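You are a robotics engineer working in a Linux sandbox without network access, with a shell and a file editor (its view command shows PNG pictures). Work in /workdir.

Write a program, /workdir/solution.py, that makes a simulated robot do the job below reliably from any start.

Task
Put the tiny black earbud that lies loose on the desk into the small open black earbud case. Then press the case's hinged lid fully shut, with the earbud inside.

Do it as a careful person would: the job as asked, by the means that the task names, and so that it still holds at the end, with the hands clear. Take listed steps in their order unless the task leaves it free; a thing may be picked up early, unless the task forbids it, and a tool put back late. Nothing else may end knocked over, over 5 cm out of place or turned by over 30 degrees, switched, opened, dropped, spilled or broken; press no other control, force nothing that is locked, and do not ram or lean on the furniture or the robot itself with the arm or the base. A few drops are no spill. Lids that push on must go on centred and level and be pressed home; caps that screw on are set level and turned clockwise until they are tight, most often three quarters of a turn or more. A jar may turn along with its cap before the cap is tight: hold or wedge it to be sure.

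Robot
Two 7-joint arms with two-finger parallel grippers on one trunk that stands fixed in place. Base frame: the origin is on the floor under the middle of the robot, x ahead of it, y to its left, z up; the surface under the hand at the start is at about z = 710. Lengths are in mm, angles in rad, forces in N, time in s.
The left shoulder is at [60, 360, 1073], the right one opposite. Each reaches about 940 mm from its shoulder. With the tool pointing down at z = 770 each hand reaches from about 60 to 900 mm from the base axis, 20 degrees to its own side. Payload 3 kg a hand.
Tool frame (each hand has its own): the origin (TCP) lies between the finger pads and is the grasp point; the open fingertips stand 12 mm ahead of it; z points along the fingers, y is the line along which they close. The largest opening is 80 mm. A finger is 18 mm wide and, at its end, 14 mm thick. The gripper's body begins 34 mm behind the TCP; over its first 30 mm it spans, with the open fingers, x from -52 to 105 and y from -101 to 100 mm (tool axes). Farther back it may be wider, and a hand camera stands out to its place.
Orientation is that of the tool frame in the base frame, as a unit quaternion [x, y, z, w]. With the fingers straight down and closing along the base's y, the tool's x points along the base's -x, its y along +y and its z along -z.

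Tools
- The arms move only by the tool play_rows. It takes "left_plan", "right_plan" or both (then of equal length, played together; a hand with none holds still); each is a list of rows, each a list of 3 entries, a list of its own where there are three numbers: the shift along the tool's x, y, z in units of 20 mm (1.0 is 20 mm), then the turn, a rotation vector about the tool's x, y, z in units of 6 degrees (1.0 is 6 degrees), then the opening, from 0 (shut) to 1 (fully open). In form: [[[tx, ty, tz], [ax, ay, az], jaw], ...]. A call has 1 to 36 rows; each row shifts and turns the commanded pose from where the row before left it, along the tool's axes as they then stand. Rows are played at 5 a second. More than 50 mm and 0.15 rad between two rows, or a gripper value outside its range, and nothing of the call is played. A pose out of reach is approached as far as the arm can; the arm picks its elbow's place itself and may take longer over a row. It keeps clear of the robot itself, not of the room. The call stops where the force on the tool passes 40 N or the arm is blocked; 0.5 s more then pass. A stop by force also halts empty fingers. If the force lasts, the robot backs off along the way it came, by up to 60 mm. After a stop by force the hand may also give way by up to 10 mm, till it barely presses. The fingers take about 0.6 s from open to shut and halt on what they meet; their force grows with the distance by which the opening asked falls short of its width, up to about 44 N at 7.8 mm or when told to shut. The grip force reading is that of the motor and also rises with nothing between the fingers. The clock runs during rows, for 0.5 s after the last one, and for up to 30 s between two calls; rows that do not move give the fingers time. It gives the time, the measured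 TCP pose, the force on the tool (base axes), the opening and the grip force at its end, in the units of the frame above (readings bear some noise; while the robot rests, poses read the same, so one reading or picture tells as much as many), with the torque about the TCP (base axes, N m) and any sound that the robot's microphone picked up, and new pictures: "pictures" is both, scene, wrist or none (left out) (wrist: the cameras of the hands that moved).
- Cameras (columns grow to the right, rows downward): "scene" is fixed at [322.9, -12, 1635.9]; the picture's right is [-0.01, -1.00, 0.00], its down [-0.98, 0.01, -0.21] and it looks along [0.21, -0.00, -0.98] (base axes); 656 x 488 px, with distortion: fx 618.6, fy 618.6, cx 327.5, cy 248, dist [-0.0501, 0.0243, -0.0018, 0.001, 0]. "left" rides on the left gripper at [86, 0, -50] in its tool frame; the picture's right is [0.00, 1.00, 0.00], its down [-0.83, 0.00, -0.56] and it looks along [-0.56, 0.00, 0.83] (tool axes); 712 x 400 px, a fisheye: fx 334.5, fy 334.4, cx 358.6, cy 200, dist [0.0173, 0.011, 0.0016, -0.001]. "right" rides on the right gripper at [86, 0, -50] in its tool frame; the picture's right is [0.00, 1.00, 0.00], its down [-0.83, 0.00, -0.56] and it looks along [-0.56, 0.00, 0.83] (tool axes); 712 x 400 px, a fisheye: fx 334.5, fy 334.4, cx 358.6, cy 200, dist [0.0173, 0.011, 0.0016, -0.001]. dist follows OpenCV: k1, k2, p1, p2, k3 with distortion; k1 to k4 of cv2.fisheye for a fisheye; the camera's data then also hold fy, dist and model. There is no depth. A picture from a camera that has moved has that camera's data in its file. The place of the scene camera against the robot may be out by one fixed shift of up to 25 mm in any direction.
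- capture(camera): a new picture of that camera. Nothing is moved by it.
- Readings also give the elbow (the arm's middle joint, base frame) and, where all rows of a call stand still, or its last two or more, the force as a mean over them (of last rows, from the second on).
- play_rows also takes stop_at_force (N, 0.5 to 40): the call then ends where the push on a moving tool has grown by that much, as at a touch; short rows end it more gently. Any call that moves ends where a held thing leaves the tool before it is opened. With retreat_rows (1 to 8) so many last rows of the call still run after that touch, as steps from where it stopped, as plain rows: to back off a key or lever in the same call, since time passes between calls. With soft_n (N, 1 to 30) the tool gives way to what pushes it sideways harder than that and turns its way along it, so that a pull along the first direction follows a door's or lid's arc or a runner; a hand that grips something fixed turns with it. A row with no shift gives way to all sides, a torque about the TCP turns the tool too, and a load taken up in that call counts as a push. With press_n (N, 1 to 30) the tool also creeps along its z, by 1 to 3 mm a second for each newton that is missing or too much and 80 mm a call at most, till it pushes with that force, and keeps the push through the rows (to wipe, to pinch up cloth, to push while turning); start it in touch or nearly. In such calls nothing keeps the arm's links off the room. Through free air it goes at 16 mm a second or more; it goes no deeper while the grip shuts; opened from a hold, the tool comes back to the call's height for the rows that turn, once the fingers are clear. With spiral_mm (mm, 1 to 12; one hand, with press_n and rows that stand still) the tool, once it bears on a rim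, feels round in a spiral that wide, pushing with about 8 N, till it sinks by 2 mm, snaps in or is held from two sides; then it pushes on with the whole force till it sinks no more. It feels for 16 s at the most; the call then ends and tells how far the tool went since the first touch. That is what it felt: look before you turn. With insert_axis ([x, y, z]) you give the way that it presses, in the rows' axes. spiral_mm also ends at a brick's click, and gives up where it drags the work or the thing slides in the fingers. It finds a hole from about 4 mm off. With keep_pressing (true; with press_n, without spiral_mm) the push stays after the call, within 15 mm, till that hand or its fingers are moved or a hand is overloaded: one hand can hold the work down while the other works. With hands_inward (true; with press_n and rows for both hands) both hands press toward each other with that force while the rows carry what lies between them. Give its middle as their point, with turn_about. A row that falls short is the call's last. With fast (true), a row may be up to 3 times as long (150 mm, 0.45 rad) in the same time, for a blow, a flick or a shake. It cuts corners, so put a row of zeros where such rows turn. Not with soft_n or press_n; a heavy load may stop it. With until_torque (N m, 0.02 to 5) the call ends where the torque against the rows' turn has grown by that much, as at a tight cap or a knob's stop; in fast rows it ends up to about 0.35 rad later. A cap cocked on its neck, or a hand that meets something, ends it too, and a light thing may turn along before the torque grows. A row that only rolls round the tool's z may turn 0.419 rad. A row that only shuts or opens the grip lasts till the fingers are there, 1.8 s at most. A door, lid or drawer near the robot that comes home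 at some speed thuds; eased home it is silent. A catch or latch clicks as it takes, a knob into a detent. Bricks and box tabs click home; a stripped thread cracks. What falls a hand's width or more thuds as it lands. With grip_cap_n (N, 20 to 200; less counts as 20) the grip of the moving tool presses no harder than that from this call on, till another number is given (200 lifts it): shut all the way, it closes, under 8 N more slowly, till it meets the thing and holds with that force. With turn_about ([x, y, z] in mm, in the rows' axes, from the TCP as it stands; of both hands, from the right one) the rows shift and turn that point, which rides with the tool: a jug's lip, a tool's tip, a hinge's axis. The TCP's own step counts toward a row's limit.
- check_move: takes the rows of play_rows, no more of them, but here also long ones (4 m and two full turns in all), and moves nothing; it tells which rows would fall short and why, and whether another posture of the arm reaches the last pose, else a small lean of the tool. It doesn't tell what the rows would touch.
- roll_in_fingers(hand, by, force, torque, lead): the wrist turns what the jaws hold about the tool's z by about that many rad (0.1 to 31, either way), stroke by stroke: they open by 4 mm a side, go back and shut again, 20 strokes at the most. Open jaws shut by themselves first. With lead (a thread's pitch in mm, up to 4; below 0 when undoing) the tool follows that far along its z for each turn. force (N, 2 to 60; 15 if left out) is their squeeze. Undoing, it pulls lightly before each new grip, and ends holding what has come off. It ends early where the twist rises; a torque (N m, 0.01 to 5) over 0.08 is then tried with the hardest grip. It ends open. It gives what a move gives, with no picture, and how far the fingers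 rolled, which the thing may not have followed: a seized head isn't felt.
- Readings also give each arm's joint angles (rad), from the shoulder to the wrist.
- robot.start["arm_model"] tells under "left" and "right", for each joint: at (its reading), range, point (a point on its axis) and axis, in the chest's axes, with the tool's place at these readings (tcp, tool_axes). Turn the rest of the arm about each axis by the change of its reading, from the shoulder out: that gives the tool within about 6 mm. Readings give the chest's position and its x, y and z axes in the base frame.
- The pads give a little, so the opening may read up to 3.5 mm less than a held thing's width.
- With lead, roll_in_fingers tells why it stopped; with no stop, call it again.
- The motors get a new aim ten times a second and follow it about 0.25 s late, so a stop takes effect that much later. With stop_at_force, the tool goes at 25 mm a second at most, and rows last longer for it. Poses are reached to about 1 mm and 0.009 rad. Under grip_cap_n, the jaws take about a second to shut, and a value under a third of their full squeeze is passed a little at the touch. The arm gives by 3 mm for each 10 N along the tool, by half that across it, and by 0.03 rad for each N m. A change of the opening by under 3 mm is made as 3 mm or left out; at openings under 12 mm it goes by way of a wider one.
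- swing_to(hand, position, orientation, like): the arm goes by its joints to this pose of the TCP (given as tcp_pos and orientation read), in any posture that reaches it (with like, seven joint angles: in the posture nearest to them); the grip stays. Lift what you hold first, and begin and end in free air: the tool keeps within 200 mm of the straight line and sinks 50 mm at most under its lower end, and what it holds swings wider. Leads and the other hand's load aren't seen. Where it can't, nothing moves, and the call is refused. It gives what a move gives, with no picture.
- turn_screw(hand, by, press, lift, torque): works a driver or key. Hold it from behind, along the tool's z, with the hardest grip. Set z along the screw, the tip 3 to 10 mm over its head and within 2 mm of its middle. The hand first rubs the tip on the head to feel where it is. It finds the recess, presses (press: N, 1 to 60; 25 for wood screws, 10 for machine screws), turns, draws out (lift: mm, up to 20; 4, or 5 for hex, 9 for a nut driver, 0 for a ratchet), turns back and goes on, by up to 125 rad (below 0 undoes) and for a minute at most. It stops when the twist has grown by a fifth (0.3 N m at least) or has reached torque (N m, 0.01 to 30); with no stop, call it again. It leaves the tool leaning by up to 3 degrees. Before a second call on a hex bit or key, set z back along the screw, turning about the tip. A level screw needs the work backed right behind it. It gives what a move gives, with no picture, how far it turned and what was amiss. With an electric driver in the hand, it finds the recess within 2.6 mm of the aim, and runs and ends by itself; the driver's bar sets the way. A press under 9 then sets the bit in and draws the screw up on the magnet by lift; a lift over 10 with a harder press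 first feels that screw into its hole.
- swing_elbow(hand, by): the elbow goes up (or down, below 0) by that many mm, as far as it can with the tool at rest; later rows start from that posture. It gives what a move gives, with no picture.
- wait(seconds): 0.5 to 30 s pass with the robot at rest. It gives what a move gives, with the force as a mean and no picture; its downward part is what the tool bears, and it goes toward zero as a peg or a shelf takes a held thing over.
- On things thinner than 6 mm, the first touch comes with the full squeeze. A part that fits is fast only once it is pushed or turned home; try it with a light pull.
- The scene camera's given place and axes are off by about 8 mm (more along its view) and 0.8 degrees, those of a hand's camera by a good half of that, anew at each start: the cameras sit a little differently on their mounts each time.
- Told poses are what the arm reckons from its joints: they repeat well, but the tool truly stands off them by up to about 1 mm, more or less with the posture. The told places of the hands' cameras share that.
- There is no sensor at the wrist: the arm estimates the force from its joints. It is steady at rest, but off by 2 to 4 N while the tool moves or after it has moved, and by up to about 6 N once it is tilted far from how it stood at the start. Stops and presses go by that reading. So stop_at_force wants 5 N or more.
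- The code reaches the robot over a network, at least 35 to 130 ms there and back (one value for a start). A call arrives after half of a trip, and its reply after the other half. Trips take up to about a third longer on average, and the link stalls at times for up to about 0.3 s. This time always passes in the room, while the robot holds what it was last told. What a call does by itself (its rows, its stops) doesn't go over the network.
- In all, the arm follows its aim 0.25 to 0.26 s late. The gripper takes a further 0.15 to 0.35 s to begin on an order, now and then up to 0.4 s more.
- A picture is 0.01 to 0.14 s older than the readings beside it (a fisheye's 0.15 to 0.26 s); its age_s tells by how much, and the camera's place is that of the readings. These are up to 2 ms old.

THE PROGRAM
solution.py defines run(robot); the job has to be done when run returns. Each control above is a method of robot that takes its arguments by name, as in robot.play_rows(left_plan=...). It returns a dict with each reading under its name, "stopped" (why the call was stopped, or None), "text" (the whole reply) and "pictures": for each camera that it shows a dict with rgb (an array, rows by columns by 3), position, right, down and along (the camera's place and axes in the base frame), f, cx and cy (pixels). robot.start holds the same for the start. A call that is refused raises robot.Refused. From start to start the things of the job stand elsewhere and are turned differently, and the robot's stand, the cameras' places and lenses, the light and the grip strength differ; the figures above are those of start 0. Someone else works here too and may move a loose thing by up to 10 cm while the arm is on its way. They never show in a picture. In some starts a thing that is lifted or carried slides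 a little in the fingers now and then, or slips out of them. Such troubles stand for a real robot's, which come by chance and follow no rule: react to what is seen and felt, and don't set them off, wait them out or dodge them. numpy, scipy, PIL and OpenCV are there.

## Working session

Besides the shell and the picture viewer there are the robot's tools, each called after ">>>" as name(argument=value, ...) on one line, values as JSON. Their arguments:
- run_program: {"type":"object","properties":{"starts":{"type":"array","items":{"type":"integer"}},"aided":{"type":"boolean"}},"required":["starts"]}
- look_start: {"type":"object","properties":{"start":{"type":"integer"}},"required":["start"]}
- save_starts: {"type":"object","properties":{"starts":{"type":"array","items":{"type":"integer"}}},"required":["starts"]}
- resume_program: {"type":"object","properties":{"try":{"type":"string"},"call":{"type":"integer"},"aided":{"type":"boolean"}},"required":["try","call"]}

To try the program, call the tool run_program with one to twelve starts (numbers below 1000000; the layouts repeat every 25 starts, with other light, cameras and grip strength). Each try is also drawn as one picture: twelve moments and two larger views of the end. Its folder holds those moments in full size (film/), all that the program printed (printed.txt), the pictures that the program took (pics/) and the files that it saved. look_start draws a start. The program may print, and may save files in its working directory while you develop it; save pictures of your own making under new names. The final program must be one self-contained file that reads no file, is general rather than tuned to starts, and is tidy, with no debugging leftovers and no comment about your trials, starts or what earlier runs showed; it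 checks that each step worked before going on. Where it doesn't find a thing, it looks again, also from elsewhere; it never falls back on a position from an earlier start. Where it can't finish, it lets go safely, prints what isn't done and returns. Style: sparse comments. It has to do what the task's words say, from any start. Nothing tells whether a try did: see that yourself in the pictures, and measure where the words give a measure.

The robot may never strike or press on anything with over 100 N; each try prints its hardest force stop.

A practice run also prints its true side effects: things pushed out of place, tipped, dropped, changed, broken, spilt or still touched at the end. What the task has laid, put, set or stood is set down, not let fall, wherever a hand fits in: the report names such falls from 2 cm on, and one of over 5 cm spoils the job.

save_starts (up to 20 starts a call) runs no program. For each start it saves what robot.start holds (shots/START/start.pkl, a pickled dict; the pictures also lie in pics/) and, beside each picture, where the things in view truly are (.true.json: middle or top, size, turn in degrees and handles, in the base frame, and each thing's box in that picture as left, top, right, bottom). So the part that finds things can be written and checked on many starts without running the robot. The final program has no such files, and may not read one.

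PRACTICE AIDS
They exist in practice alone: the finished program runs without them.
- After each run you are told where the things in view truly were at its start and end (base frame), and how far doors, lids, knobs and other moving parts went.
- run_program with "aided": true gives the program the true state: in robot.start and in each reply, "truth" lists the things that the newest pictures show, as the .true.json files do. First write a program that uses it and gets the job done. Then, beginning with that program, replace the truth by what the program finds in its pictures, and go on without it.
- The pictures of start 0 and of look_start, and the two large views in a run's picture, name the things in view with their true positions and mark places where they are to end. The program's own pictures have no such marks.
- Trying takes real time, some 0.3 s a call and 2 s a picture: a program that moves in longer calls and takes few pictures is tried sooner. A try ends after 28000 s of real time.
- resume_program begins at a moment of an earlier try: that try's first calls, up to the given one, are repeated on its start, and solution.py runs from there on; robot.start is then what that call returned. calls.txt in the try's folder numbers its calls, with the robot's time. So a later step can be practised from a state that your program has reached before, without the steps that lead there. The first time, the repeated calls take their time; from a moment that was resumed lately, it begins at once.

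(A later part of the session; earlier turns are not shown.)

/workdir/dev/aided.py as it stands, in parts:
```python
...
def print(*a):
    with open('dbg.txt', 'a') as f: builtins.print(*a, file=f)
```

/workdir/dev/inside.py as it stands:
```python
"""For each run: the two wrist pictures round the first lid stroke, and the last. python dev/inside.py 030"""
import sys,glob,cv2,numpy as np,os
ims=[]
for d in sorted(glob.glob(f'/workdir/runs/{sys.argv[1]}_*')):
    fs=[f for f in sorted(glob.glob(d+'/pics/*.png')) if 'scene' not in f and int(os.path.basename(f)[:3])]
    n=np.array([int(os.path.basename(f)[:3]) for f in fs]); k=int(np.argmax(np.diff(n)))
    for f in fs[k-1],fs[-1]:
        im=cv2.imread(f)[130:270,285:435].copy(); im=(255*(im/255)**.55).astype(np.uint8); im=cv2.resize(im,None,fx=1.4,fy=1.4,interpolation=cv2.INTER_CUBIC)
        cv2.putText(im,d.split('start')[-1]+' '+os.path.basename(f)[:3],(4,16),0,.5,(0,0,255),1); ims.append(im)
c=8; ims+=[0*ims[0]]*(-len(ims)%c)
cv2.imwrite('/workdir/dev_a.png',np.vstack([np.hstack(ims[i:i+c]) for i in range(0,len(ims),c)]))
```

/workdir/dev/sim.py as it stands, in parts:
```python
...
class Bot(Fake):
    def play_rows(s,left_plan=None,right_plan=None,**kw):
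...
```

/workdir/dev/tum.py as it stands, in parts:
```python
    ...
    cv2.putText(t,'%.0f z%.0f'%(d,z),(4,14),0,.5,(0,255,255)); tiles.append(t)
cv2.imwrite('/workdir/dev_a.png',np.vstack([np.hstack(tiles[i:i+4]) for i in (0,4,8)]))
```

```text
truly, at the start (base frame, mm): earbud middle [460.0, -63.0, 716.0], turned -88.0 degrees; earbud case middle [365.0, -83.0, 720.0], turned -168.0 degrees; earbud case lid middle [371.0, -110.0, 747.0], turned to 100.0 degrees (shut 0.0, open 100.0); microphone mute button middle [471.0, 40.0, 893.0], slid to -0.0 (shut 0.0, open 2.0); microphone middle [464.0, 24.0, 860.0], turned to -0.0 degrees (shut -10.0, open 45.0); microphone forearm middle [556.0, 140.0, 884.0], turned to -0.0 degrees (shut -40.0, open 60.0); microphone arm middle [485.0, 146.0, 813.0], turned to 0.0 degrees (shut -50.0, open 15.0); small monitor middle [728.0, -518.0, 846.0], turned to -0.0 degrees (shut 0.0, open 20.0); brown phone middle [707.0, -259.0, 828.0], turned 1.0 degrees; esc key middle [551.0, -394.0, 734.0], slid to -0.0 (shut 0.0, open 3.0); function one key middle [551.0, -413.0, 734.0], slid to -0.0 (shut 0.0, open 3.0); function two key middle [551.0, -432.0, 734.0], slid to -0.0 (shut 0.0, open 3.0); tick key middle [532.0, -394.0, 733.0], slid to -0.0 (shut 0.0, open 3.0); one key middle [532.0, -413.0, 733.0], slid to -0.0 (shut 0.0, open 3.0); two key middle [532.0, -432.0, 733.0], slid to -0.0 (shut 0.0, open 3.0); function three key middle [551.0, -451.0, 734.0], slid to -0.0 (shut 0.0, open 3.0)
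truly, at the end (base frame, mm): earbud case middle [366.0, -90.0, 720.0], turned -163.0 degrees; earbud case lid middle [366.0, -90.0, 736.0], turned to -0.0 degrees (shut 0.0, open 100.0); left alt key middle [456.0, -443.0, 729.0], slid to -0.0 (shut 0.0, open 3.0); sys key middle [456.0, -420.0, 729.0], slid to -0.0 (shut 0.0, open 3.0); left ctrl key middle [456.0, -396.0, 729.0], slid to -0.0 (shut 0.0, open 3.0); z key middle [475.0, -436.0, 730.0], slid to -0.0 (shut 0.0, open 3.0); x key middle [475.0, -455.0, 730.0], slid to -0.0 (shut 0.0, open 3.0); c key middle [475.0, -474.0, 730.0], slid to -0.0 (shut 0.0, open 3.0); left shift key middle [475.0, -405.0, 730.0], slid to -0.0 (shut 0.0, open 3.0); v key middle [475.0, -493.0, 730.0], slid to -0.0 (shut 0.0, open 3.0); s key middle [494.0, -446.0, 731.0], slid to -0.0 (shut 0.0, open 3.0); a key middle [494.0, -427.0, 731.0], slid to -0.0 (shut 0.0, open 3.0); space key middle [456.0, -515.0, 729.0], slid to -0.0 (shut 0.0, open 3.0); d key middle [494.0, -465.0, 731.0], slid to -0.0 (shut 0.0, open 3.0); caps key middle [494.0, -401.0, 731.0], slid to -0.0 (shut 0.0, open 3.0); f key middle [494.0, -484.0, 731.0], slid to -0.0 (shut 0.0, open 3.0)
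truly, parts that move: earbud case lid turns from 0 (shut) to 100 (open) degrees: 100 at the start, -0 to 100 on the way, -0 at the end; microphone mute button slides from 0 (shut) to 2 (open) mm: -0 at the start, -0 to -0 on the way, -0 at the end; microphone turns from -10 (shut) to 45 (open) degrees: -0 at the start, -0 to -0 on the way, -0 at the end; microphone forearm turns from -40 (shut) to 60 (open) degrees: -0 at the start, -0 to -0 on the way, -0 at the end; microphone arm turns from -50 (shut) to 15 (open) degrees: 0 at the start, 0 to 0 on the way, 0 at the end; small monitor turns from 0 (shut) to 20 (open) degrees: -0 at the start, -0 to -0 on the way, -0 at the end; esc key slides from 0 (shut) to 3 (open) mm: -0 at the start, -0 to -0 on the way, -0 at the end; function one key slides from 0 (shut) to 3 (open) mm: -0 at the start, -0 to -0 on the way, -0 at the end
Done: the earbud is in the case and the lid is shut.

start 816: the program ran to its end; ended at 244 s after 77 calls; force stops 0; side effects: none; picture: runs/064_start816/film.png
truly, at the start (base frame, mm): earbud middle [690.0, -16.0, 716.0], turned 174.0 degrees; earbud case middle [628.0, 112.0, 720.0], turned -113.0 degrees; earbud case lid middle [653.0, 101.0, 747.0], turned to 100.0 degrees (shut 0.0, open 100.0); microphone mute button middle [671.0, 140.0, 893.0], slid to -0.0 (shut 0.0, open 2.0); microphone middle [664.0, 124.0, 860.0], turned to -0.0 degrees (shut -10.0, open 45.0); microphone arm middle [685.0, 246.0, 813.0], turned to 0.0 degrees (shut -50.0, open 15.0); microphone forearm middle [756.0, 240.0, 884.0], turned to -0.0 degrees (shut -40.0, open 60.0); left ctrl key middle [656.0, -296.0, 729.0], slid to -0.0 (shut 0.0, open 3.0); left shift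 key middle [675.0, -306.0, 730.0], slid to -0.0 (shut 0.0, open 3.0); caps key middle [694.0, -301.0, 731.0], slid to -0.0 (shut 0.0, open 3.0); sys key middle [656.0, -320.0, 729.0], slid to -0.0 (shut 0.0, open 3.0); tab key middle [713.0, -298.0, 732.0], slid to -0.0 (shut 0.0, open 3.0); tick key middle [732.0, -294.0, 733.0], slid to -0.0 (shut 0.0, open 3.0); a key middle [694.0, -327.0, 731.0], slid to -0.0 (shut 0.0, open 3.0); z key middle [675.0, -336.0, 730.0], slid to -0.0 (shut 0.0, open 3.0); left alt key middle [656.0, -344.0, 729.0], slid to -0.0 (shut 0.0, open 3.0)
truly, at the end (base frame, mm): earbud middle [602.0, 106.0, 720.0], turned 45.0 degrees; earbud case middle [597.0, 111.0, 720.0], turned -135.0 degrees; earbud case lid middle [597.0, 111.0, 736.0], turned to -0.0 degrees (shut 0.0, open 100.0); aluminium wrist rest middle [593.0, -440.0, 722.0], turned -90.0 degrees; space key middle [656.0, -415.0, 729.0], slid to -0.0 (shut 0.0, open 3.0); microphone arm middle [685.0, 246.0, 813.0], turned to 0.0 degrees (shut -50.0, open 15.0); right alt key middle [656.0, -484.0, 729.0], slid to -0.0 (shut 0.0, open 3.0); fn key middle [656.0, -503.0, 729.0], slid to -0.0 (shut 0.0, open 3.0); right ctrl key middle [656.0, -522.0, 729.0], slid to -0.0 (shut 0.0, open 3.0)
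truly, parts that move: earbud case lid turns from 0 (shut) to 100 (open) degrees: 100 at the start, -0 to 100 on the way, -0 at the end; microphone mute button slides from 0 (shut) to 2 (open) mm: -0 at the start, -0 to -0 on the way, -0 at the end; microphone turns from -10 (shut) to 45 (open) degrees: -0 at the start, -0 to -0 on the way, -0 at the end; microphone arm turns from -50 (shut) to 15 (open) degrees: 0 at the start, 0 to 0 on the way, 0 at the end; microphone forearm turns from -40 (shut) to 60 (open) degrees: -0 at the start, -0 to -0 on the way, -0 at the end; left ctrl key slides from 0 (shut) to 3 (open) mm: -0 at the start, -0 to -0 on the way, -0 at the end; left shift key slides from 0 (shut) to 3 (open) mm: -0 at the start, -0 to -0 on the way, -0 at the end; caps key slides from 0 (shut) to 3 (open) mm: -0 at the start, -0 to -0 on the way, -0 at the end
Done: the earbud is in the case and the lid is shut.

start 819: the program ran to its end; ended at 218 s after 70 calls; force stops 0; side effects: none; picture: runs/064_start819/film.png
truly, at the start (base frame, mm): earbud middle [363.0, 107.0, 716.0], turned -58.0 degrees; earbud case middle [448.0, 143.0, 720.0], turned 89.0 degrees; earbud case lid middle [421.0, 144.0, 747.0], turned to 100.0 degrees (shut 0.0, open 100.0); microphone forearm middle [456.0, 340.0, 884.0], turned to -0.0 degrees (shut -40.0, open 60.0); microphone mute button middle [371.0, 240.0, 893.0], slid to -0.0 (shut 0.0, open 2.0); microphone arm middle [385.0, 346.0, 813.0], turned to 0.0 degrees (shut -50.0, open 15.0); brown phone middle [607.0, -59.0, 828.0], turned 1.0 degrees; microphone middle [364.0, 224.0, 860.0], turned to -0.0 degrees (shut -10.0, open 45.0); headset middle [450.0, 485.0, 801.0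], turned -90.0 degrees; steel tumbler middle [561.0, 106.0, 796.0], turned -90.0 degrees; esc key middle [451.0, -194.0, 734.0], slid to -0.0 (shut 0.0, open 3.0); tick key middle [432.0, -194.0, 733.0], slid to -0.0 (shut 0.0, open 3.0); function one key middle [451.0, -213.0, 734.0], slid to -0.0 (shut 0.0, open 3.0); tab key middle [413.0, -198.0, 732.0], slid to -0.0 (shut 0.0, open 3.0); one key middle [432.0, -213.0, 733.0], slid to -0.0 (shut 0.0, open 3.0); function two key middle [451.0, -232.0, 734.0], slid to -0.0 (shut 0.0, open 3.0)
truly, at the end (base frame, mm): earbud case middle [446.0, 145.0, 720.0], turned 88.0 degrees; earbud case lid middle [446.0, 145.0, 736.0], turned to -0.0 degrees (shut 0.0, open 100.0); microphone forearm middle [456.0, 340.0, 884.0], turned to -0.0 degrees (shut -40.0, open 60.0); microphone mute button middle [371.0, 240.0, 893.0], slid to -0.0 (shut 0.0, open 2.0); microphone arm middle [385.0, 346.0, 813.0], turned to 0.0 degrees (shut -50.0, open 15.0); microphone middle [364.0, 224.0, 860.0], turned to -0.0 degrees (shut -10.0, open 45.0); headset middle [450.0, 485.0, 801.0], turned -90.0 degrees; del key middle [451.0, -479.0, 739.0], slid to -0.0 (shut 0.0, open 3.0); close bracket key middle [413.0, -431.0, 732.0], slid to -0.0 (shut 0.0, open 3.0); backslash key middle [413.0, -455.0, 732.0], slid to -0.0 (shut 0.0, open 3.0); enter key middle [394.0, -448.0, 731.0], slid to -0.0 (shut 0.0, open 3.0); back key middle [432.0, -450.0, 733.0], slid to -0.0 (shut 0.0, open 3.0); quote key middle [394.0, -417.0, 731.0], slid to -0.0 (shut 0.0, open 3.0); open bracket key middle [413.0, -412.0, 732.0], slid to -0.0 (shut 0.0, open 3.0); equals key middle [432.0, -422.0, 733.0], slid to -0.0 (shut 0.0, open 3.0); right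 shift key middle [375.0, -433.0, 730.0], slid to -0.0 (shut 0.0, open 3.0)
truly, parts that move: earbud case lid turns from 0 (shut) to 100 (open) degrees: 100 at the start, -0 to 100 on the way, -0 at the end; microphone forearm turns from -40 (shut) to 60 (open) degrees: -0 at the start, -0 to -0 on the way, -0 at the end; microphone mute button slides from 0 (shut) to 2 (open) mm: -0 at the start, -0 to -0 on the way, -0 at the end; microphone arm turns from -50 (shut) to 15 (open) degrees: 0 at the start, 0 to 0 on the way, 0 at the end; microphone turns from -10 (shut) to 45 (open) degrees: -0 at the start, -0 to -0 on the way, -0 at the end; esc key slides from 0 (shut) to 3 (open) mm: -0 at the start, -0 to -0 on the way, -0 at the end; tick key slides from 0 (shut) to 3 (open) mm: -0 at the start, -0 to -0 on the way, -0 at the end; function one key slides from 0 (shut) to 3 (open) mm: -0 at the start, -0 to -0 on the way, -0 at the end
Done: the earbud is in the case and the lid is shut.
```

```bash
cd /workdir/dev; python inside.py 064; cp ../dev_a.png ../dev_b.png; cat ../runs/064_start821/calls.txt | cut -d' ' -f1,2,4 | tr '\n' ';'; ls ../runs/064_start821/pics | grep png | tr '\n' ' '; ls ../runs/064_start821/film
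```

```text
1 3.0 play_rows;2 5.1 play_rows;3 8.1 play_rows;4 9.3 wait;5 9.4 capture;6 15.5 play_rows;7 16.7 wait;8 16.8 capture;9 20.5 play_rows;10 21.6 wait;11 21.8 capture;12 58.8 play_rows;13 60.0 wait;14 60.1 capture;15 61.3 play_rows;16 62.6 play_rows;17 64.9 play_rows;18 69.1 play_rows;19 70.2 wait;20 70.4 capture;21 96.4 play_rows;22 97.5 wait;23 97.7 capture;24 98.8 play_rows;25 100.3 play_rows;26 102.8 play_rows;27 107.6 play_rows;28 108.8 wait;29 108.9 capture;30 134.0 play_rows;31 135.2 wait;32 135.3 capture;33 136.5 play_rows;34 138.0 play_rows;35 140.9 play_rows;36 145.4 play_rows;37 146.5 wait;38 146.6 capture;39 170.2 play_rows;40 171.3 wait;41 171.4 capture;42 172.6 play_rows;43 174.0 play_rows;44 176.5 play_rows;45 178.8 play_rows;46 179.9 wait;47 180.1 capture;48 192.0 play_rows;49 193.1 wait;50 193.2 capture;51 194.4 play_rows;52 196.4 play_rows;53 197.5 play_rows;54 198.6 wait;55 200.2 play_rows;56 201.9 play_rows;57 205.5 play_rows;58 206.6 wait;59 206.7 capture;60 220.0 play_rows;61 221.1 wait;62 221.2 capture;63 222.4 play_rows;64 224.4 play_rows;65 228.1 play_rows;66 229.7 play_rows;67 230.8 wait;68 230.9 capture;69 236.4 play_rows;70 237.5 wait;71 237.7 capture;72 238.8 play_rows;73 240.3 play_rows;74 242.4 play_rows;75 243.8 play_rows;76 246.9 play_rows;77 248.0 wait;78 248.2 capture;79 259.1 play_rows;80 260.2 wait;81 260.3 capture;82 261.5 play_rows;83 263.6 play_rows;84 265.4 play_rows;85 266.9 play_rows;86 268.3 play_rows;87 269.8 play_rows;88 271.2 play_rows;89 278.9 play_rows;90 280.1 play_rows;91 282.1 play_rows;92 283.2 wait;93 283.3 capture;94 293.0 play_rows;95 294.1 wait;96 294.3 capture;97 295.5 wait;98 296.5 play_rows;99 299.6 play_rows;100 300.7 wait;101 300.8 capture;102 311.0 play_rows;103 312.1 wait;104 312.3 capture;105 313.5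 play_rows;106 321.4 play_rows;107 323.0 play_rows;108 324.9 play_rows;109 326.1 wait;110 326.2 capture;111 341.2 play_rows;112 346.9 play_rows;113 348.0 wait;114 348.1 capture;115 355.8 play_rows;116 357.0 wait;117 357.1 capture;118 369.4 play_rows;119 371.0 play_rows;120 379.1 play_rows;121 380.2 wait;122 380.3 capture;123 381.5 play_rows;124 383.8 play_rows;125 387.0 play_rows;126 391.8 play_rows;127 393.1 play_rows;128 395.1 play_rows;129 397.0 play_rows;130 398.8 play_rows;131 399.9 wait;132 400.0 capture;133 434.9 play_rows;134 436.1 wait;135 436.2 capture;136 437.3 play_rows;137 439.6 play_rows;138 443.2 play_rows;139 451.1 play_rows;140 452.3 play_rows;141 454.4 play_rows;142 456.2 play_rows;143 459.5 play_rows;144 460.6 wait;145 460.7 capture;146 470.8 play_rows;000_left.png 000_right.png 000_scene.png 006_right.png 010_right.png 014_right.png 018_right.png 026_right.png 030_right.png 038_right.png 042_right.png 049_right.png 053_right.png 060_right.png 064_right.png 074_right.png 078_right.png 084_right.png 088_right.png 095_right.png 099_right.png 112_right.png 116_right.png 121_right.png 125_right.png 131_right.png 136_left.png 139_left.png 145_right.png 156_right.png 160_right.png 171_right.png 00_0s.png
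01_16s.png
02_65s.png
03_96s.png
04_134s.png
05_170s.png
06_205s.png
07_236s.png
08_294s.png
09_341s.png
10_435s.png
11_471s.png
```

View /workdir/dev_b.png

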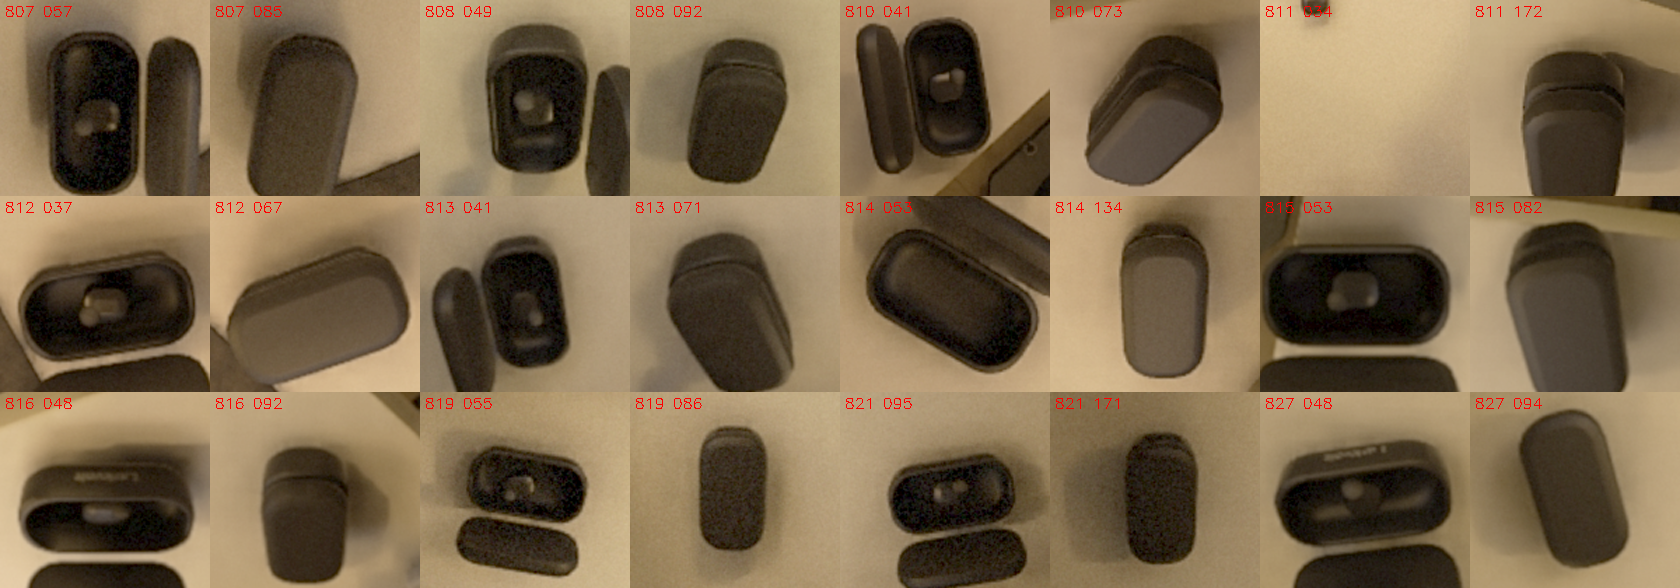

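View /workdir/runs/064_start821/film.png

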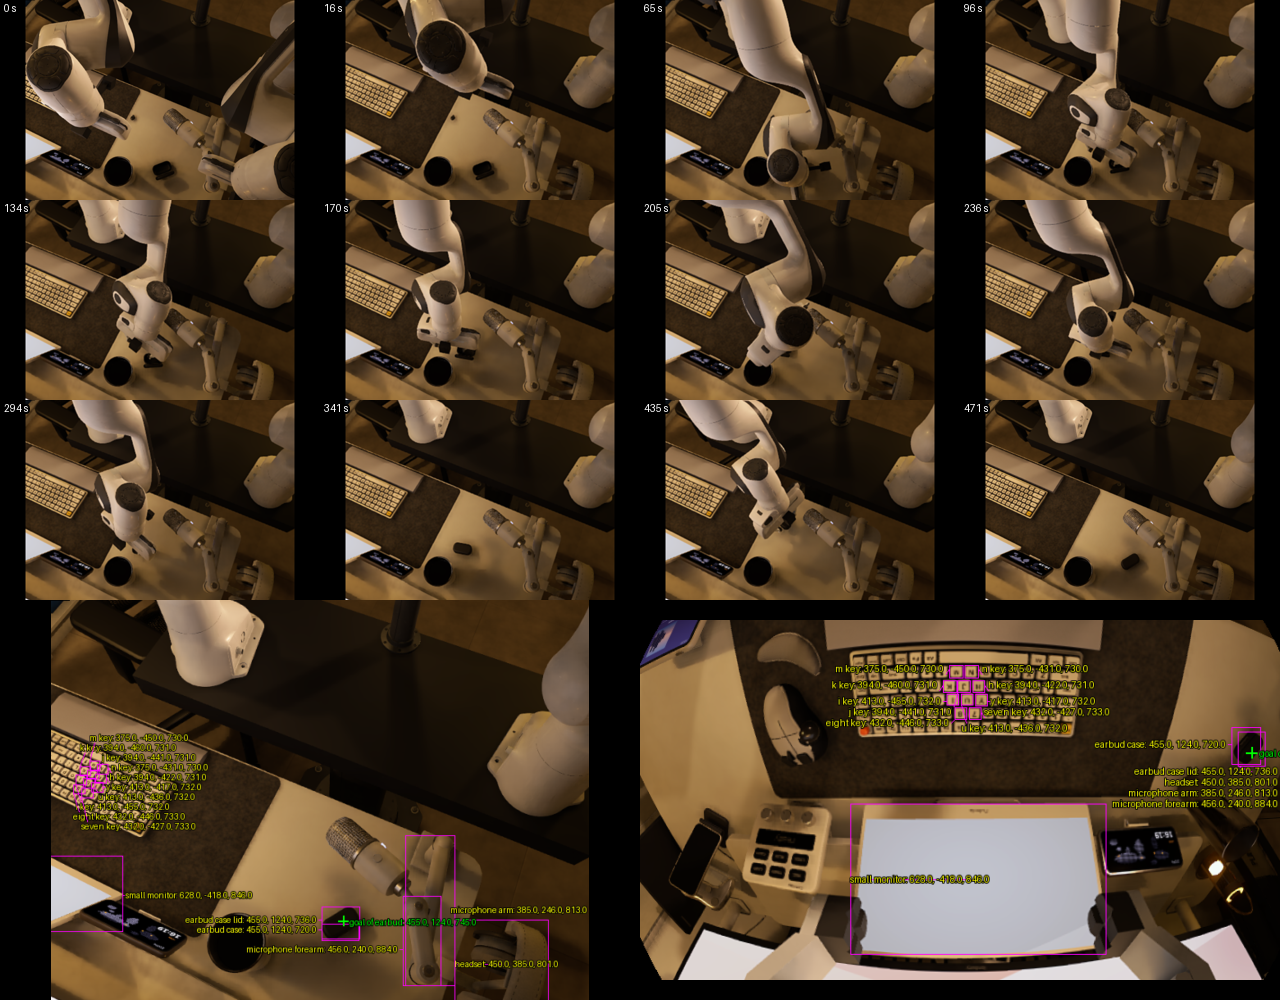

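```bash
cd /workdir/dev; python - <<'E'
import cv2,numpy as np,json,glob,os
ims=[]
for s in (811,814):
  for f in sorted(glob.glob(f'/workdir/runs/064_start{s}/pics/*.png'))[9:]:
    im=cv2.imread(f)[110:290,270:450].copy(); im=(255*(im/255)**.55).astype(np.uint8); im=cv2.resize(im,None,fx=.8,fy=.8,interpolation=cv2.INTER_AREA)
    cv2.putText(im,f'{s} '+os.path.basename(f)[:5],(4,16),0,.5,(0,0,255),1); ims.append(im)
c=10; ims+=[0*ims[0]]*(-len(ims)%c)
top=np.vstack([np.hstack(ims[i:i+c]) for i in range(0,len(ims),c)])
b=np.hstack([(255*(cv2.imread(f'/workdir/runs/064_start821/pics/{n}_right.png')/255)**.6).astype(np.uint8) for n in ('064','078')])
b=np.pad(b,((0,0),(0,top.shape[1]-b.shape[1]),(0,0)))
cv2.imwrite('/workdir/dev_a.png',np.vstack([top,b]))
E
cd /workdir; cat > solution.py <<'E'
def run(robot):
    print(robot.start["text"][:1500])
    r = robot.play_rows(right_plan=[[[0, 0, 0], [0, 0, 0], 0.0]] * 10, grip_cap_n=20, pictures="both")
    print(r["text"][:1800])
E
```

```text
(no output)
```

View /workdir/dev_a.png

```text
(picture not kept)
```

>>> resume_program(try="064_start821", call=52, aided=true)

```text
start 821: the program ran to its end; ended at 198 s after 1 calls; force stops 1, the hardest at 40 N; side effects: earbud case was pushed out of place; picture: runs/065_start821/film.png
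truly, at the start (base frame, mm): earbud middle [363.0, -70.0, 716.0], turned 152.0 degrees; earbud case middle [487.0, 107.0, 720.0], turned -45.0 degrees; earbud case lid middle [506.0, 126.0, 747.0], turned to 100.0 degrees (shut 0.0, open 100.0); microphone forearm middle [456.0, 240.0, 884.0], turned to -0.0 degrees (shut -40.0, open 60.0); microphone arm middle [385.0, 246.0, 813.0], turned to 0.0 degrees (shut -50.0, open 15.0); microphone mute button middle [371.0, 140.0, 893.0], slid to -0.0 (shut 0.0, open 2.0); brown phone middle [607.0, -159.0, 828.0], turned 1.0 degrees; headset middle [450.0, 385.0, 801.0], turned -90.0 degrees; steel tumbler middle [561.0, 6.0, 796.0], turned -90.0 degrees; microphone middle [364.0, 124.0, 860.0], turned to -0.0 degrees (shut -10.0, open 45.0); esc key middle [451.0, -294.0, 734.0], slid to -0.0 (shut 0.0, open 3.0); tick key middle [432.0, -294.0, 733.0], slid to -0.0 (shut 0.0, open 3.0); tab key middle [413.0, -298.0, 732.0], slid to -0.0 (shut 0.0, open 3.0); function one key middle [451.0, -313.0, 734.0], slid to -0.0 (shut 0.0, open 3.0); one key middle [432.0, -313.0, 733.0], slid to -0.0 (shut 0.0, open 3.0); caps key middle [394.0, -301.0, 731.0], slid to -0.0 (shut 0.0, open 3.0)
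truly, at the end (base frame, mm): earbud middle [363.0, -70.0, 716.0], turned 152.0 degrees; earbud case middle [450.0, 15.0, 720.0], turned -76.0 degrees; earbud case lid middle [477.0, 22.0, 747.0], turned to 100.0 degrees (shut 0.0, open 100.0); steel tumbler middle [561.0, 6.0, 796.0], turned -90.0 degrees; left ctrl key middle [356.0, -296.0, 729.0], slid to -0.0 (shut 0.0, open 3.0); caps key middle [394.0, -301.0, 731.0], slid to -0.0 (shut 0.0, open 3.0); tab key middle [413.0, -298.0, 732.0], slid to -0.0 (shut 0.0, open 3.0); tick key middle [432.0, -294.0, 733.0], slid to -0.0 (shut 0.0, open 3.0); left shift key middle [375.0, -305.0, 730.0], slid to -0.0 (shut 0.0, open 3.0); microphone middle [364.0, 124.0, 860.0], turned to -0.0 degrees (shut -10.0, open 45.0); esc key middle [451.0, -294.0, 734.0], slid to -0.0 (shut 0.0, open 3.0); sys key middle [356.0, -320.0, 729.0], slid to -0.0 (shut 0.0, open 3.0); one key middle [432.0, -313.0, 733.0], slid to -0.0 (shut 0.0, open 3.0); q key middle [413.0, -322.0, 732.0], slid to -0.0 (shut 0.0, open 3.0); function one key middle [451.0, -313.0, 734.0], slid to -0.0 (shut 0.0, open 3.0); a key middle [394.0, -327.0, 731.0], slid to -0.0 (shut 0.0, open 3.0)
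truly, parts that move: earbud case lid turns from 0 (shut) to 100 (open) degrees: 100 at the start, 100 to 100 on the way, 100 at the end; microphone forearm turns from -40 (shut) to 60 (open) degrees: -0 at the start, -0 to -0 on the way, -0 at the end; microphone arm turns from -50 (shut) to 15 (open) degrees: 0 at the start, 0 to 0 on the way, 0 at the end; microphone mute button slides from 0 (shut) to 2 (open) mm: -0 at the start, -0 to -0 on the way, -0 at the end; microphone turns from -10 (shut) to 45 (open) degrees: -0 at the start, -0 to -0 on the way, -0 at the end; esc key slides from 0 (shut) to 3 (open) mm: -0 at the start, -0 to -0 on the way, -0 at the end; tick key slides from 0 (shut) to 3 (open) mm: -0 at the start, -0 to -0 on the way, -0 at the end; tab key slides from 0 (shut) to 3 (open) mm: -0 at the start, -0 to -0 on the way, -0 at the end
clock: 196.4
left_tcp_pos: [389.8, 439.7, 1080.0]
left_orientation: [0.0, 1.0, 0.0, 0.0]
left_ft_force: [0.4, 0.2, -0.2]
left_ft_torque: [-0.06, -0.05, 0.09]
left_width: 80.0
left_grip_force: 0.2
left_joint angles: [-0.075, -0.679, -0.147, 2.67, -0.099, 1.147, -0.15]
left_elbow: [-75.0, 362.0, 1370.3]
right_tcp_pos: [361.3, -68.9, 722.5]
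right_orientation: [-0.589, 0.808, -0.001, -0.001]
right_ft_force: [-0.1, 0.6, 1.6]
right_ft_torque: [-0.15, -0.06, -0.17]
right_width: 45.1
right_grip_force: 0.4
right_joint angles: [0.649, 0.515, 0.047, 2.56, -0.346, 0.075, -0.225]
right_elbow: [239.0, -218.9, 1307.1]
right joints allow a turn about the tool's z of: [3.491, -4.014]
chest position: [-0.1, 0.0, 1073.1]
chest axes: [[1.0, 0.0, 0.0], [0.0, 1.0, 0.0], [0.0, 0.0, 1.0]]
clock: 197.5
left_tcp_pos: [389.9, 439.8, 1079.9]
left_orientation: [0.0, 1.0, 0.0, 0.0]
left_ft_force: [1.2, 0.2, -0.3]
left_mean force: [0.53, 0.24, -0.08]
left_ft_torque: [-0.12, 0.0, 0.17]
left_width: 80.0
left_grip_force: 0.0
left_joint angles: [-0.075, -0.679, -0.147, 2.67, -0.099, 1.147, -0.15]
left_elbow: [-75.0, 362.0, 1370.3]
right_tcp_pos: [361.3, -69.0, 722.5]
right_orientation: [-0.589, 0.808, -0.001, -0.001]
right_ft_force: [-0.8, -0.2, 0.4]
right_mean force: [-0.52, -0.19, 4.33]
right_ft_torque: [-0.08, -0.02, -0.06]
right_width: 42.9
right_grip_force: 0.0
right_joint angles: [0.649, 0.515, 0.047, 2.56, -0.346, 0.072, -0.225]
right_elbow: [239.0, -218.9, 1307.1]
right joints allow a turn about the tool's z of: [3.491, -4.014]
chest position: [0.0, 0.0, 1073.1]
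chest axes: [[1.0, 0.0, -0.0001], [0.0, 1.0, 0.0], [0.0001, 0.0, 1.0]]
stops so far: 1, the hardest at 40 N
stopped in row 1 (right hand): the force on the tool passed its limit at 40 N (the readings are from after the stop); the commanded pose is now the measured one
```

```bash
cd /workdir; cp solution_final_v12.py solution.py
```

```text
(no output)
```

```bash
cd /workdir; cmp solution.py solution_final_v12.py && echo same; cd dev; (timeout 1900 python mc.py 2016 2046 > mc_a.txt 2>&1 &); sleep 1
```

```text
same
```

>>> run_program(starts=[825,818,822,824,826,828,829,830,842,845,848,852])

```text
start 825: the program ran to its end; ended at 145 s after 54 calls; force stops 0; side effects: none; picture: runs/066_start825/film.png
truly, at the start (base frame, mm): earbud middle [641.0, -9.0, 716.0], turned -13.0 degrees; earbud case middle [559.0, -15.0, 720.0], turned 133.0 degrees; earbud case lid middle [539.0, -34.0, 747.0], turned to 100.0 degrees (shut 0.0, open 100.0); microphone mute button middle [571.0, 141.0, 893.0], slid to -0.0 (shut 0.0, open 2.0); microphone middle [564.0, 124.0, 860.0], turned to -0.0 degrees (shut -10.0, open 45.0); microphone forearm middle [656.0, 240.0, 884.0], turned to -0.0 degrees (shut -40.0, open 60.0); microphone arm middle [585.0, 246.0, 813.0], turned to 0.0 degrees (shut -50.0, open 15.0); tick key middle [632.0, -293.0, 733.0], slid to -0.0 (shut 0.0, open 3.0); esc key middle [651.0, -293.0, 734.0], slid to -0.0 (shut 0.0, open 3.0); tab key middle [613.0, -298.0, 732.0], slid to -0.0 (shut 0.0, open 3.0); one key middle [632.0, -312.0, 733.0], slid to -0.0 (shut 0.0, open 3.0); function one key middle [651.0, -312.0, 734.0], slid to -0.0 (shut 0.0, open 3.0); brown phone middle [807.0, -159.0, 828.0], turned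 1.0 degrees; caps key middle [594.0, -301.0, 731.0], slid to -0.0 (shut 0.0, open 3.0); q key middle [613.0, -322.0, 732.0], slid to -0.0 (shut 0.0, open 3.0); two key middle [632.0, -331.0, 733.0], slid to -0.0 (shut 0.0, open 3.0)
truly, at the end (base frame, mm): earbud case middle [554.0, -21.0, 720.0], turned 125.0 degrees; earbud case lid middle [554.0, -21.0, 736.0], turned to -0.0 degrees (shut 0.0, open 100.0); aluminium wrist rest middle [493.0, -440.0, 722.0], turned -90.0 degrees; microphone arm middle [585.0, 246.0, 813.0], turned to 0.0 degrees (shut -50.0, open 15.0); microphone forearm middle [656.0, 240.0, 884.0], turned to -0.0 degrees (shut -40.0, open 60.0); space key middle [556.0, -415.0, 729.0], slid to -0.0 (shut 0.0, open 3.0); right alt key middle [556.0, -483.0, 729.0], slid to -0.0 (shut 0.0, open 3.0); fn key middle [556.0, -502.0, 729.0], slid to -0.0 (shut 0.0, open 3.0); n key middle [575.0, -431.0, 730.0], slid to -0.0 (shut 0.0, open 3.0); m key middle [575.0, -450.0, 730.0], slid to -0.0 (shut 0.0, open 3.0); microphone mute button middle [571.0, 141.0, 893.0], slid to -0.0 (shut 0.0, open 2.0); b key middle [575.0, -412.0, 730.0], slid to -0.0 (shut 0.0, open 3.0); right ctrl key middle [556.0, -521.0, 729.0], slid to -0.0 (shut 0.0, open 3.0); comma key middle [575.0, -469.0, 730.0], slid to -0.0 (shut 0.0, open 3.0); v key middle [575.0, -393.0, 730.0], slid to -0.0 (shut 0.0, open 3.0); dot key middle [575.0, -488.0, 730.0], slid to -0.0 (shut 0.0, open 3.0)
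truly, parts that move: earbud case lid turns from 0 (shut) to 100 (open) degrees: 100 at the start, -0 to 100 on the way, -0 at the end; microphone mute button slides from 0 (shut) to 2 (open) mm: -0 at the start, -0 to -0 on the way, -0 at the end; microphone turns from -10 (shut) to 45 (open) degrees: -0 at the start, -0 to -0 on the way, -0 at the end; microphone forearm turns from -40 (shut) to 60 (open) degrees: -0 at the start, -0 to -0 on the way, -0 at the end; microphone arm turns from -50 (shut) to 15 (open) degrees: 0 at the start, 0 to 0 on the way, 0 at the end; tick key slides from 0 (shut) to 3 (open) mm: -0 at the start, -0 to -0 on the way, -0 at the end; esc key slides from 0 (shut) to 3 (open) mm: -0 at the start, -0 to -0 on the way, -0 at the end; tab key slides from 0 (shut) to 3 (open) mm: -0 at the start, -0 to -0 on the way, -0 at the end
Done: the earbud is in the case and the lid is shut.

start 818: the program ran to its end; ended at 247 s after 78 calls; force stops 0; side effects: none; picture: runs/066_start818/film.png
truly, at the start (base frame, mm): earbud middle [646.0, 55.0, 716.0], turned -61.0 degrees; earbud case middle [485.0, 155.0, 720.0], turned 155.0 degrees; earbud case lid middle [474.0, 130.0, 747.0], turned to 100.0 degrees (shut 0.0, open 100.0); microphone mute button middle [571.0, 190.0, 893.0], slid to -0.0 (shut 0.0, open 2.0); microphone middle [564.0, 174.0, 860.0], turned to -0.0 degrees (shut -10.0, open 45.0); microphone arm middle [585.0, 296.0, 813.0], turned to 0.0 degrees (shut -50.0, open 15.0); brown phone middle [807.0, -109.0, 828.0], turned 1.0 degrees; left ctrl key middle [556.0, -246.0, 729.0], slid to -0.0 (shut 0.0, open 3.0); microphone forearm middle [656.0, 290.0, 884.0], turned to -0.0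 degrees (shut -40.0, open 60.0); caps key middle [594.0, -251.0, 731.0], slid to -0.0 (shut 0.0, open 3.0); tab key middle [613.0, -248.0, 732.0], slid to -0.0 (shut 0.0, open 3.0); left shift key middle [575.0, -255.0, 730.0], slid to -0.0 (shut 0.0, open 3.0); tick key middle [632.0, -244.0, 733.0], slid to -0.0 (shut 0.0, open 3.0); esc key middle [651.0, -244.0, 734.0], slid to -0.0 (shut 0.0, open 3.0); sys key middle [556.0, -270.0, 729.0], slid to -0.0 (shut 0.0, open 3.0); one key middle [632.0, -263.0, 733.0], slid to -0.0 (shut 0.0, open 3.0)
truly, at the end (base frame, mm): earbud case middle [493.0, 131.0, 720.0], turned 164.0 degrees; earbud case lid middle [493.0, 131.0, 736.0], turned to -0.0 degrees (shut 0.0, open 100.0); microphone arm middle [585.0, 296.0, 813.0], turned to 0.0 degrees (shut -50.0, open 15.0); microphone mute button middle [571.0, 190.0, 893.0], slid to -0.0 (shut 0.0, open 2.0); microphone forearm middle [656.0, 290.0, 884.0], turned to -0.0 degrees (shut -40.0, open 60.0); aluminium wrist rest middle [493.0, -390.0, 722.0], turned -90.0 degrees; microphone middle [564.0, 174.0, 860.0], turned to -0.0 degrees (shut -10.0, open 45.0); right alt key middle [556.0, -434.0, 729.0], slid to -0.0 (shut 0.0, open 3.0); fn key middle [556.0, -453.0, 729.0], slid to -0.0 (shut 0.0, open 3.0); right ctrl key middle [556.0, -472.0, 729.0], slid to -0.0 (shut 0.0, open 3.0); left key middle [556.0, -491.0, 729.0], slid to -0.0 (shut 0.0, open 3.0); down key middle [556.0, -510.0, 729.0], slid to -0.0 (shut 0.0, open 3.0); space key middle [556.0, -365.0, 729.0], slid to -0.0 (shut 0.0, open 3.0); dot key middle [575.0, -438.0, 730.0], slid to -0.0 (shut 0.0, open 3.0); slash key middle [575.0, -457.0, 730.0], slid to -0.0 (shut 0.0, open 3.0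); comma key middle [575.0, -419.0, 730.0], slid to -0.0 (shut 0.0, open 3.0)
truly, parts that move: earbud case lid turns from 0 (shut) to 100 (open) degrees: 100 at the start, -0 to 100 on the way, -0 at the end; microphone mute button slides from 0 (shut) to 2 (open) mm: -0 at the start, -0 to -0 on the way, -0 at the end; microphone turns from -10 (shut) to 45 (open) degrees: -0 at the start, -0 to -0 on the way, -0 at the end; microphone arm turns from -50 (shut) to 15 (open) degrees: 0 at the start, 0 to 0 on the way, 0 at the end; left ctrl key slides from 0 (shut) to 3 (open) mm: -0 at the start, -0 to -0 on the way, -0 at the end; microphone forearm turns from -40 (shut) to 60 (open) degrees: -0 at the start, -0 to -0 on the way, -0 at the end; caps key slides from 0 (shut) to 3 (open) mm: -0 at the start, -0 to -0 on the way, -0 at the end; tab key slides from 0 (shut) to 3 (open) mm: -0 at the start, -0 to -0 on the way, -0 at the end
Done: the earbud is in the case and the lid is shut.

start 822: the program ran to its end; ended at 210 s after 81 calls; force stops 0; side effects: none; picture: runs/066_start822/film.png
truly, at the start (base frame, mm): earbud middle [625.0, 5.0, 716.0], turned -54.0 degrees; earbud case middle [470.0, 111.0, 720.0], turned -79.0 degrees; earbud case lid middle [497.0, 116.0, 747.0], turned to 100.0 degrees (shut 0.0, open 100.0); microphone forearm middle [606.0, 290.0, 884.0], turned to -0.0 degrees (shut -40.0, open 60.0); microphone arm middle [535.0, 296.0, 813.0], turned to 0.0 degrees (shut -50.0, open 15.0); microphone mute button middle [521.0, 191.0, 893.0], slid to -0.0 (shut 0.0, open 2.0); microphone middle [514.0, 174.0, 860.0], turned to -0.0 degrees (shut -10.0, open 45.0); headset middle [600.0, 435.0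, 801.0], turned -90.0 degrees; brown phone middle [757.0, -109.0, 828.0], turned 1.0 degrees; steel tumbler middle [711.0, 56.0, 796.0], turned -90.0 degrees; tick key middle [582.0, -243.0, 733.0], slid to -0.0 (shut 0.0, open 3.0); esc key middle [601.0, -243.0, 734.0], slid to -0.0 (shut 0.0, open 3.0); tab key middle [563.0, -248.0, 732.0], slid to -0.0 (shut 0.0, open 3.0); caps key middle [544.0, -251.0, 731.0], slid to -0.0 (shut 0.0, open 3.0); left ctrl key middle [506.0, -246.0, 729.0], slid to -0.0 (shut 0.0, open 3.0); left shift key middle [525.0, -255.0, 730.0], slid to -0.0 (shut 0.0, open 3.0)
truly, at the end (base frame, mm): earbud case middle [447.0, 84.0, 720.0], turned -79.0 degrees; earbud case lid middle [447.0, 84.0, 736.0], turned to -0.0 degrees (shut 0.0, open 100.0); microphone forearm middle [606.0, 290.0, 884.0], turned to -0.0 degrees (shut -40.0, open 60.0); microphone arm middle [535.0, 296.0, 813.0], turned to 0.0 degrees (shut -50.0, open 15.0); microphone mute button middle [521.0, 191.0, 893.0], slid to -0.0 (shut 0.0, open 2.0); aluminium wrist rest middle [443.0, -390.0, 722.0], turned -90.0 degrees; microphone middle [514.0, 174.0, 860.0], turned to -0.0 degrees (shut -10.0, open 45.0); right alt key middle [506.0, -433.0, 729.0], slid to -0.0 (shut 0.0, open 3.0); fn key middle [506.0, -452.0, 729.0], slid to -0.0 (shut 0.0, open 3.0); headset middle [600.0, 435.0, 801.0], turned -90.0 degrees; right ctrl key middle [506.0, -471.0, 729.0], slid to -0.0 (shut 0.0, open 3.0); left key middle [506.0, -490.0, 729.0], slid to -0.0 (shut 0.0, open 3.0); dot key middle [525.0, -438.0, 730.0], slid to -0.0 (shut 0.0, open 3.0); slash key middle [525.0, -457.0, 730.0], slid to -0.0 (shut 0.0, open 3.0); comma key middle [525.0, -419.0,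 730.0], slid to -0.0 (shut 0.0, open 3.0); down key middle [506.0, -509.0, 729.0], slid to -0.0 (shut 0.0, open 3.0)
truly, parts that move: earbud case lid turns from 0 (shut) to 100 (open) degrees: 100 at the start, -0 to 100 on the way, -0 at the end; microphone forearm turns from -40 (shut) to 60 (open) degrees: -0 at the start, -0 to -0 on the way, -0 at the end; microphone arm turns from -50 (shut) to 15 (open) degrees: 0 at the start, 0 to 0 on the way, 0 at the end; microphone mute button slides from 0 (shut) to 2 (open) mm: -0 at the start, -0 to -0 on the way, -0 at the end; microphone turns from -10 (shut) to 45 (open) degrees: -0 at the start, -0 to -0 on the way, -0 at the end; tick key slides from 0 (shut) to 3 (open) mm: -0 at the start, -0 to -0 on the way, -0 at the end; esc key slides from 0 (shut) to 3 (open) mm: -0 at the start, -0 to -0 on the way, -0 at the end; tab key slides from 0 (shut) to 3 (open) mm: -0 at the start, -0 to -0 on the way, -0 at the end
Done: the earbud is in the case and the lid is shut.

start 824: the program ran to its end; ended at 148 s after 55 calls; force stops 0; side effects: none; picture: runs/066_start824/film.png
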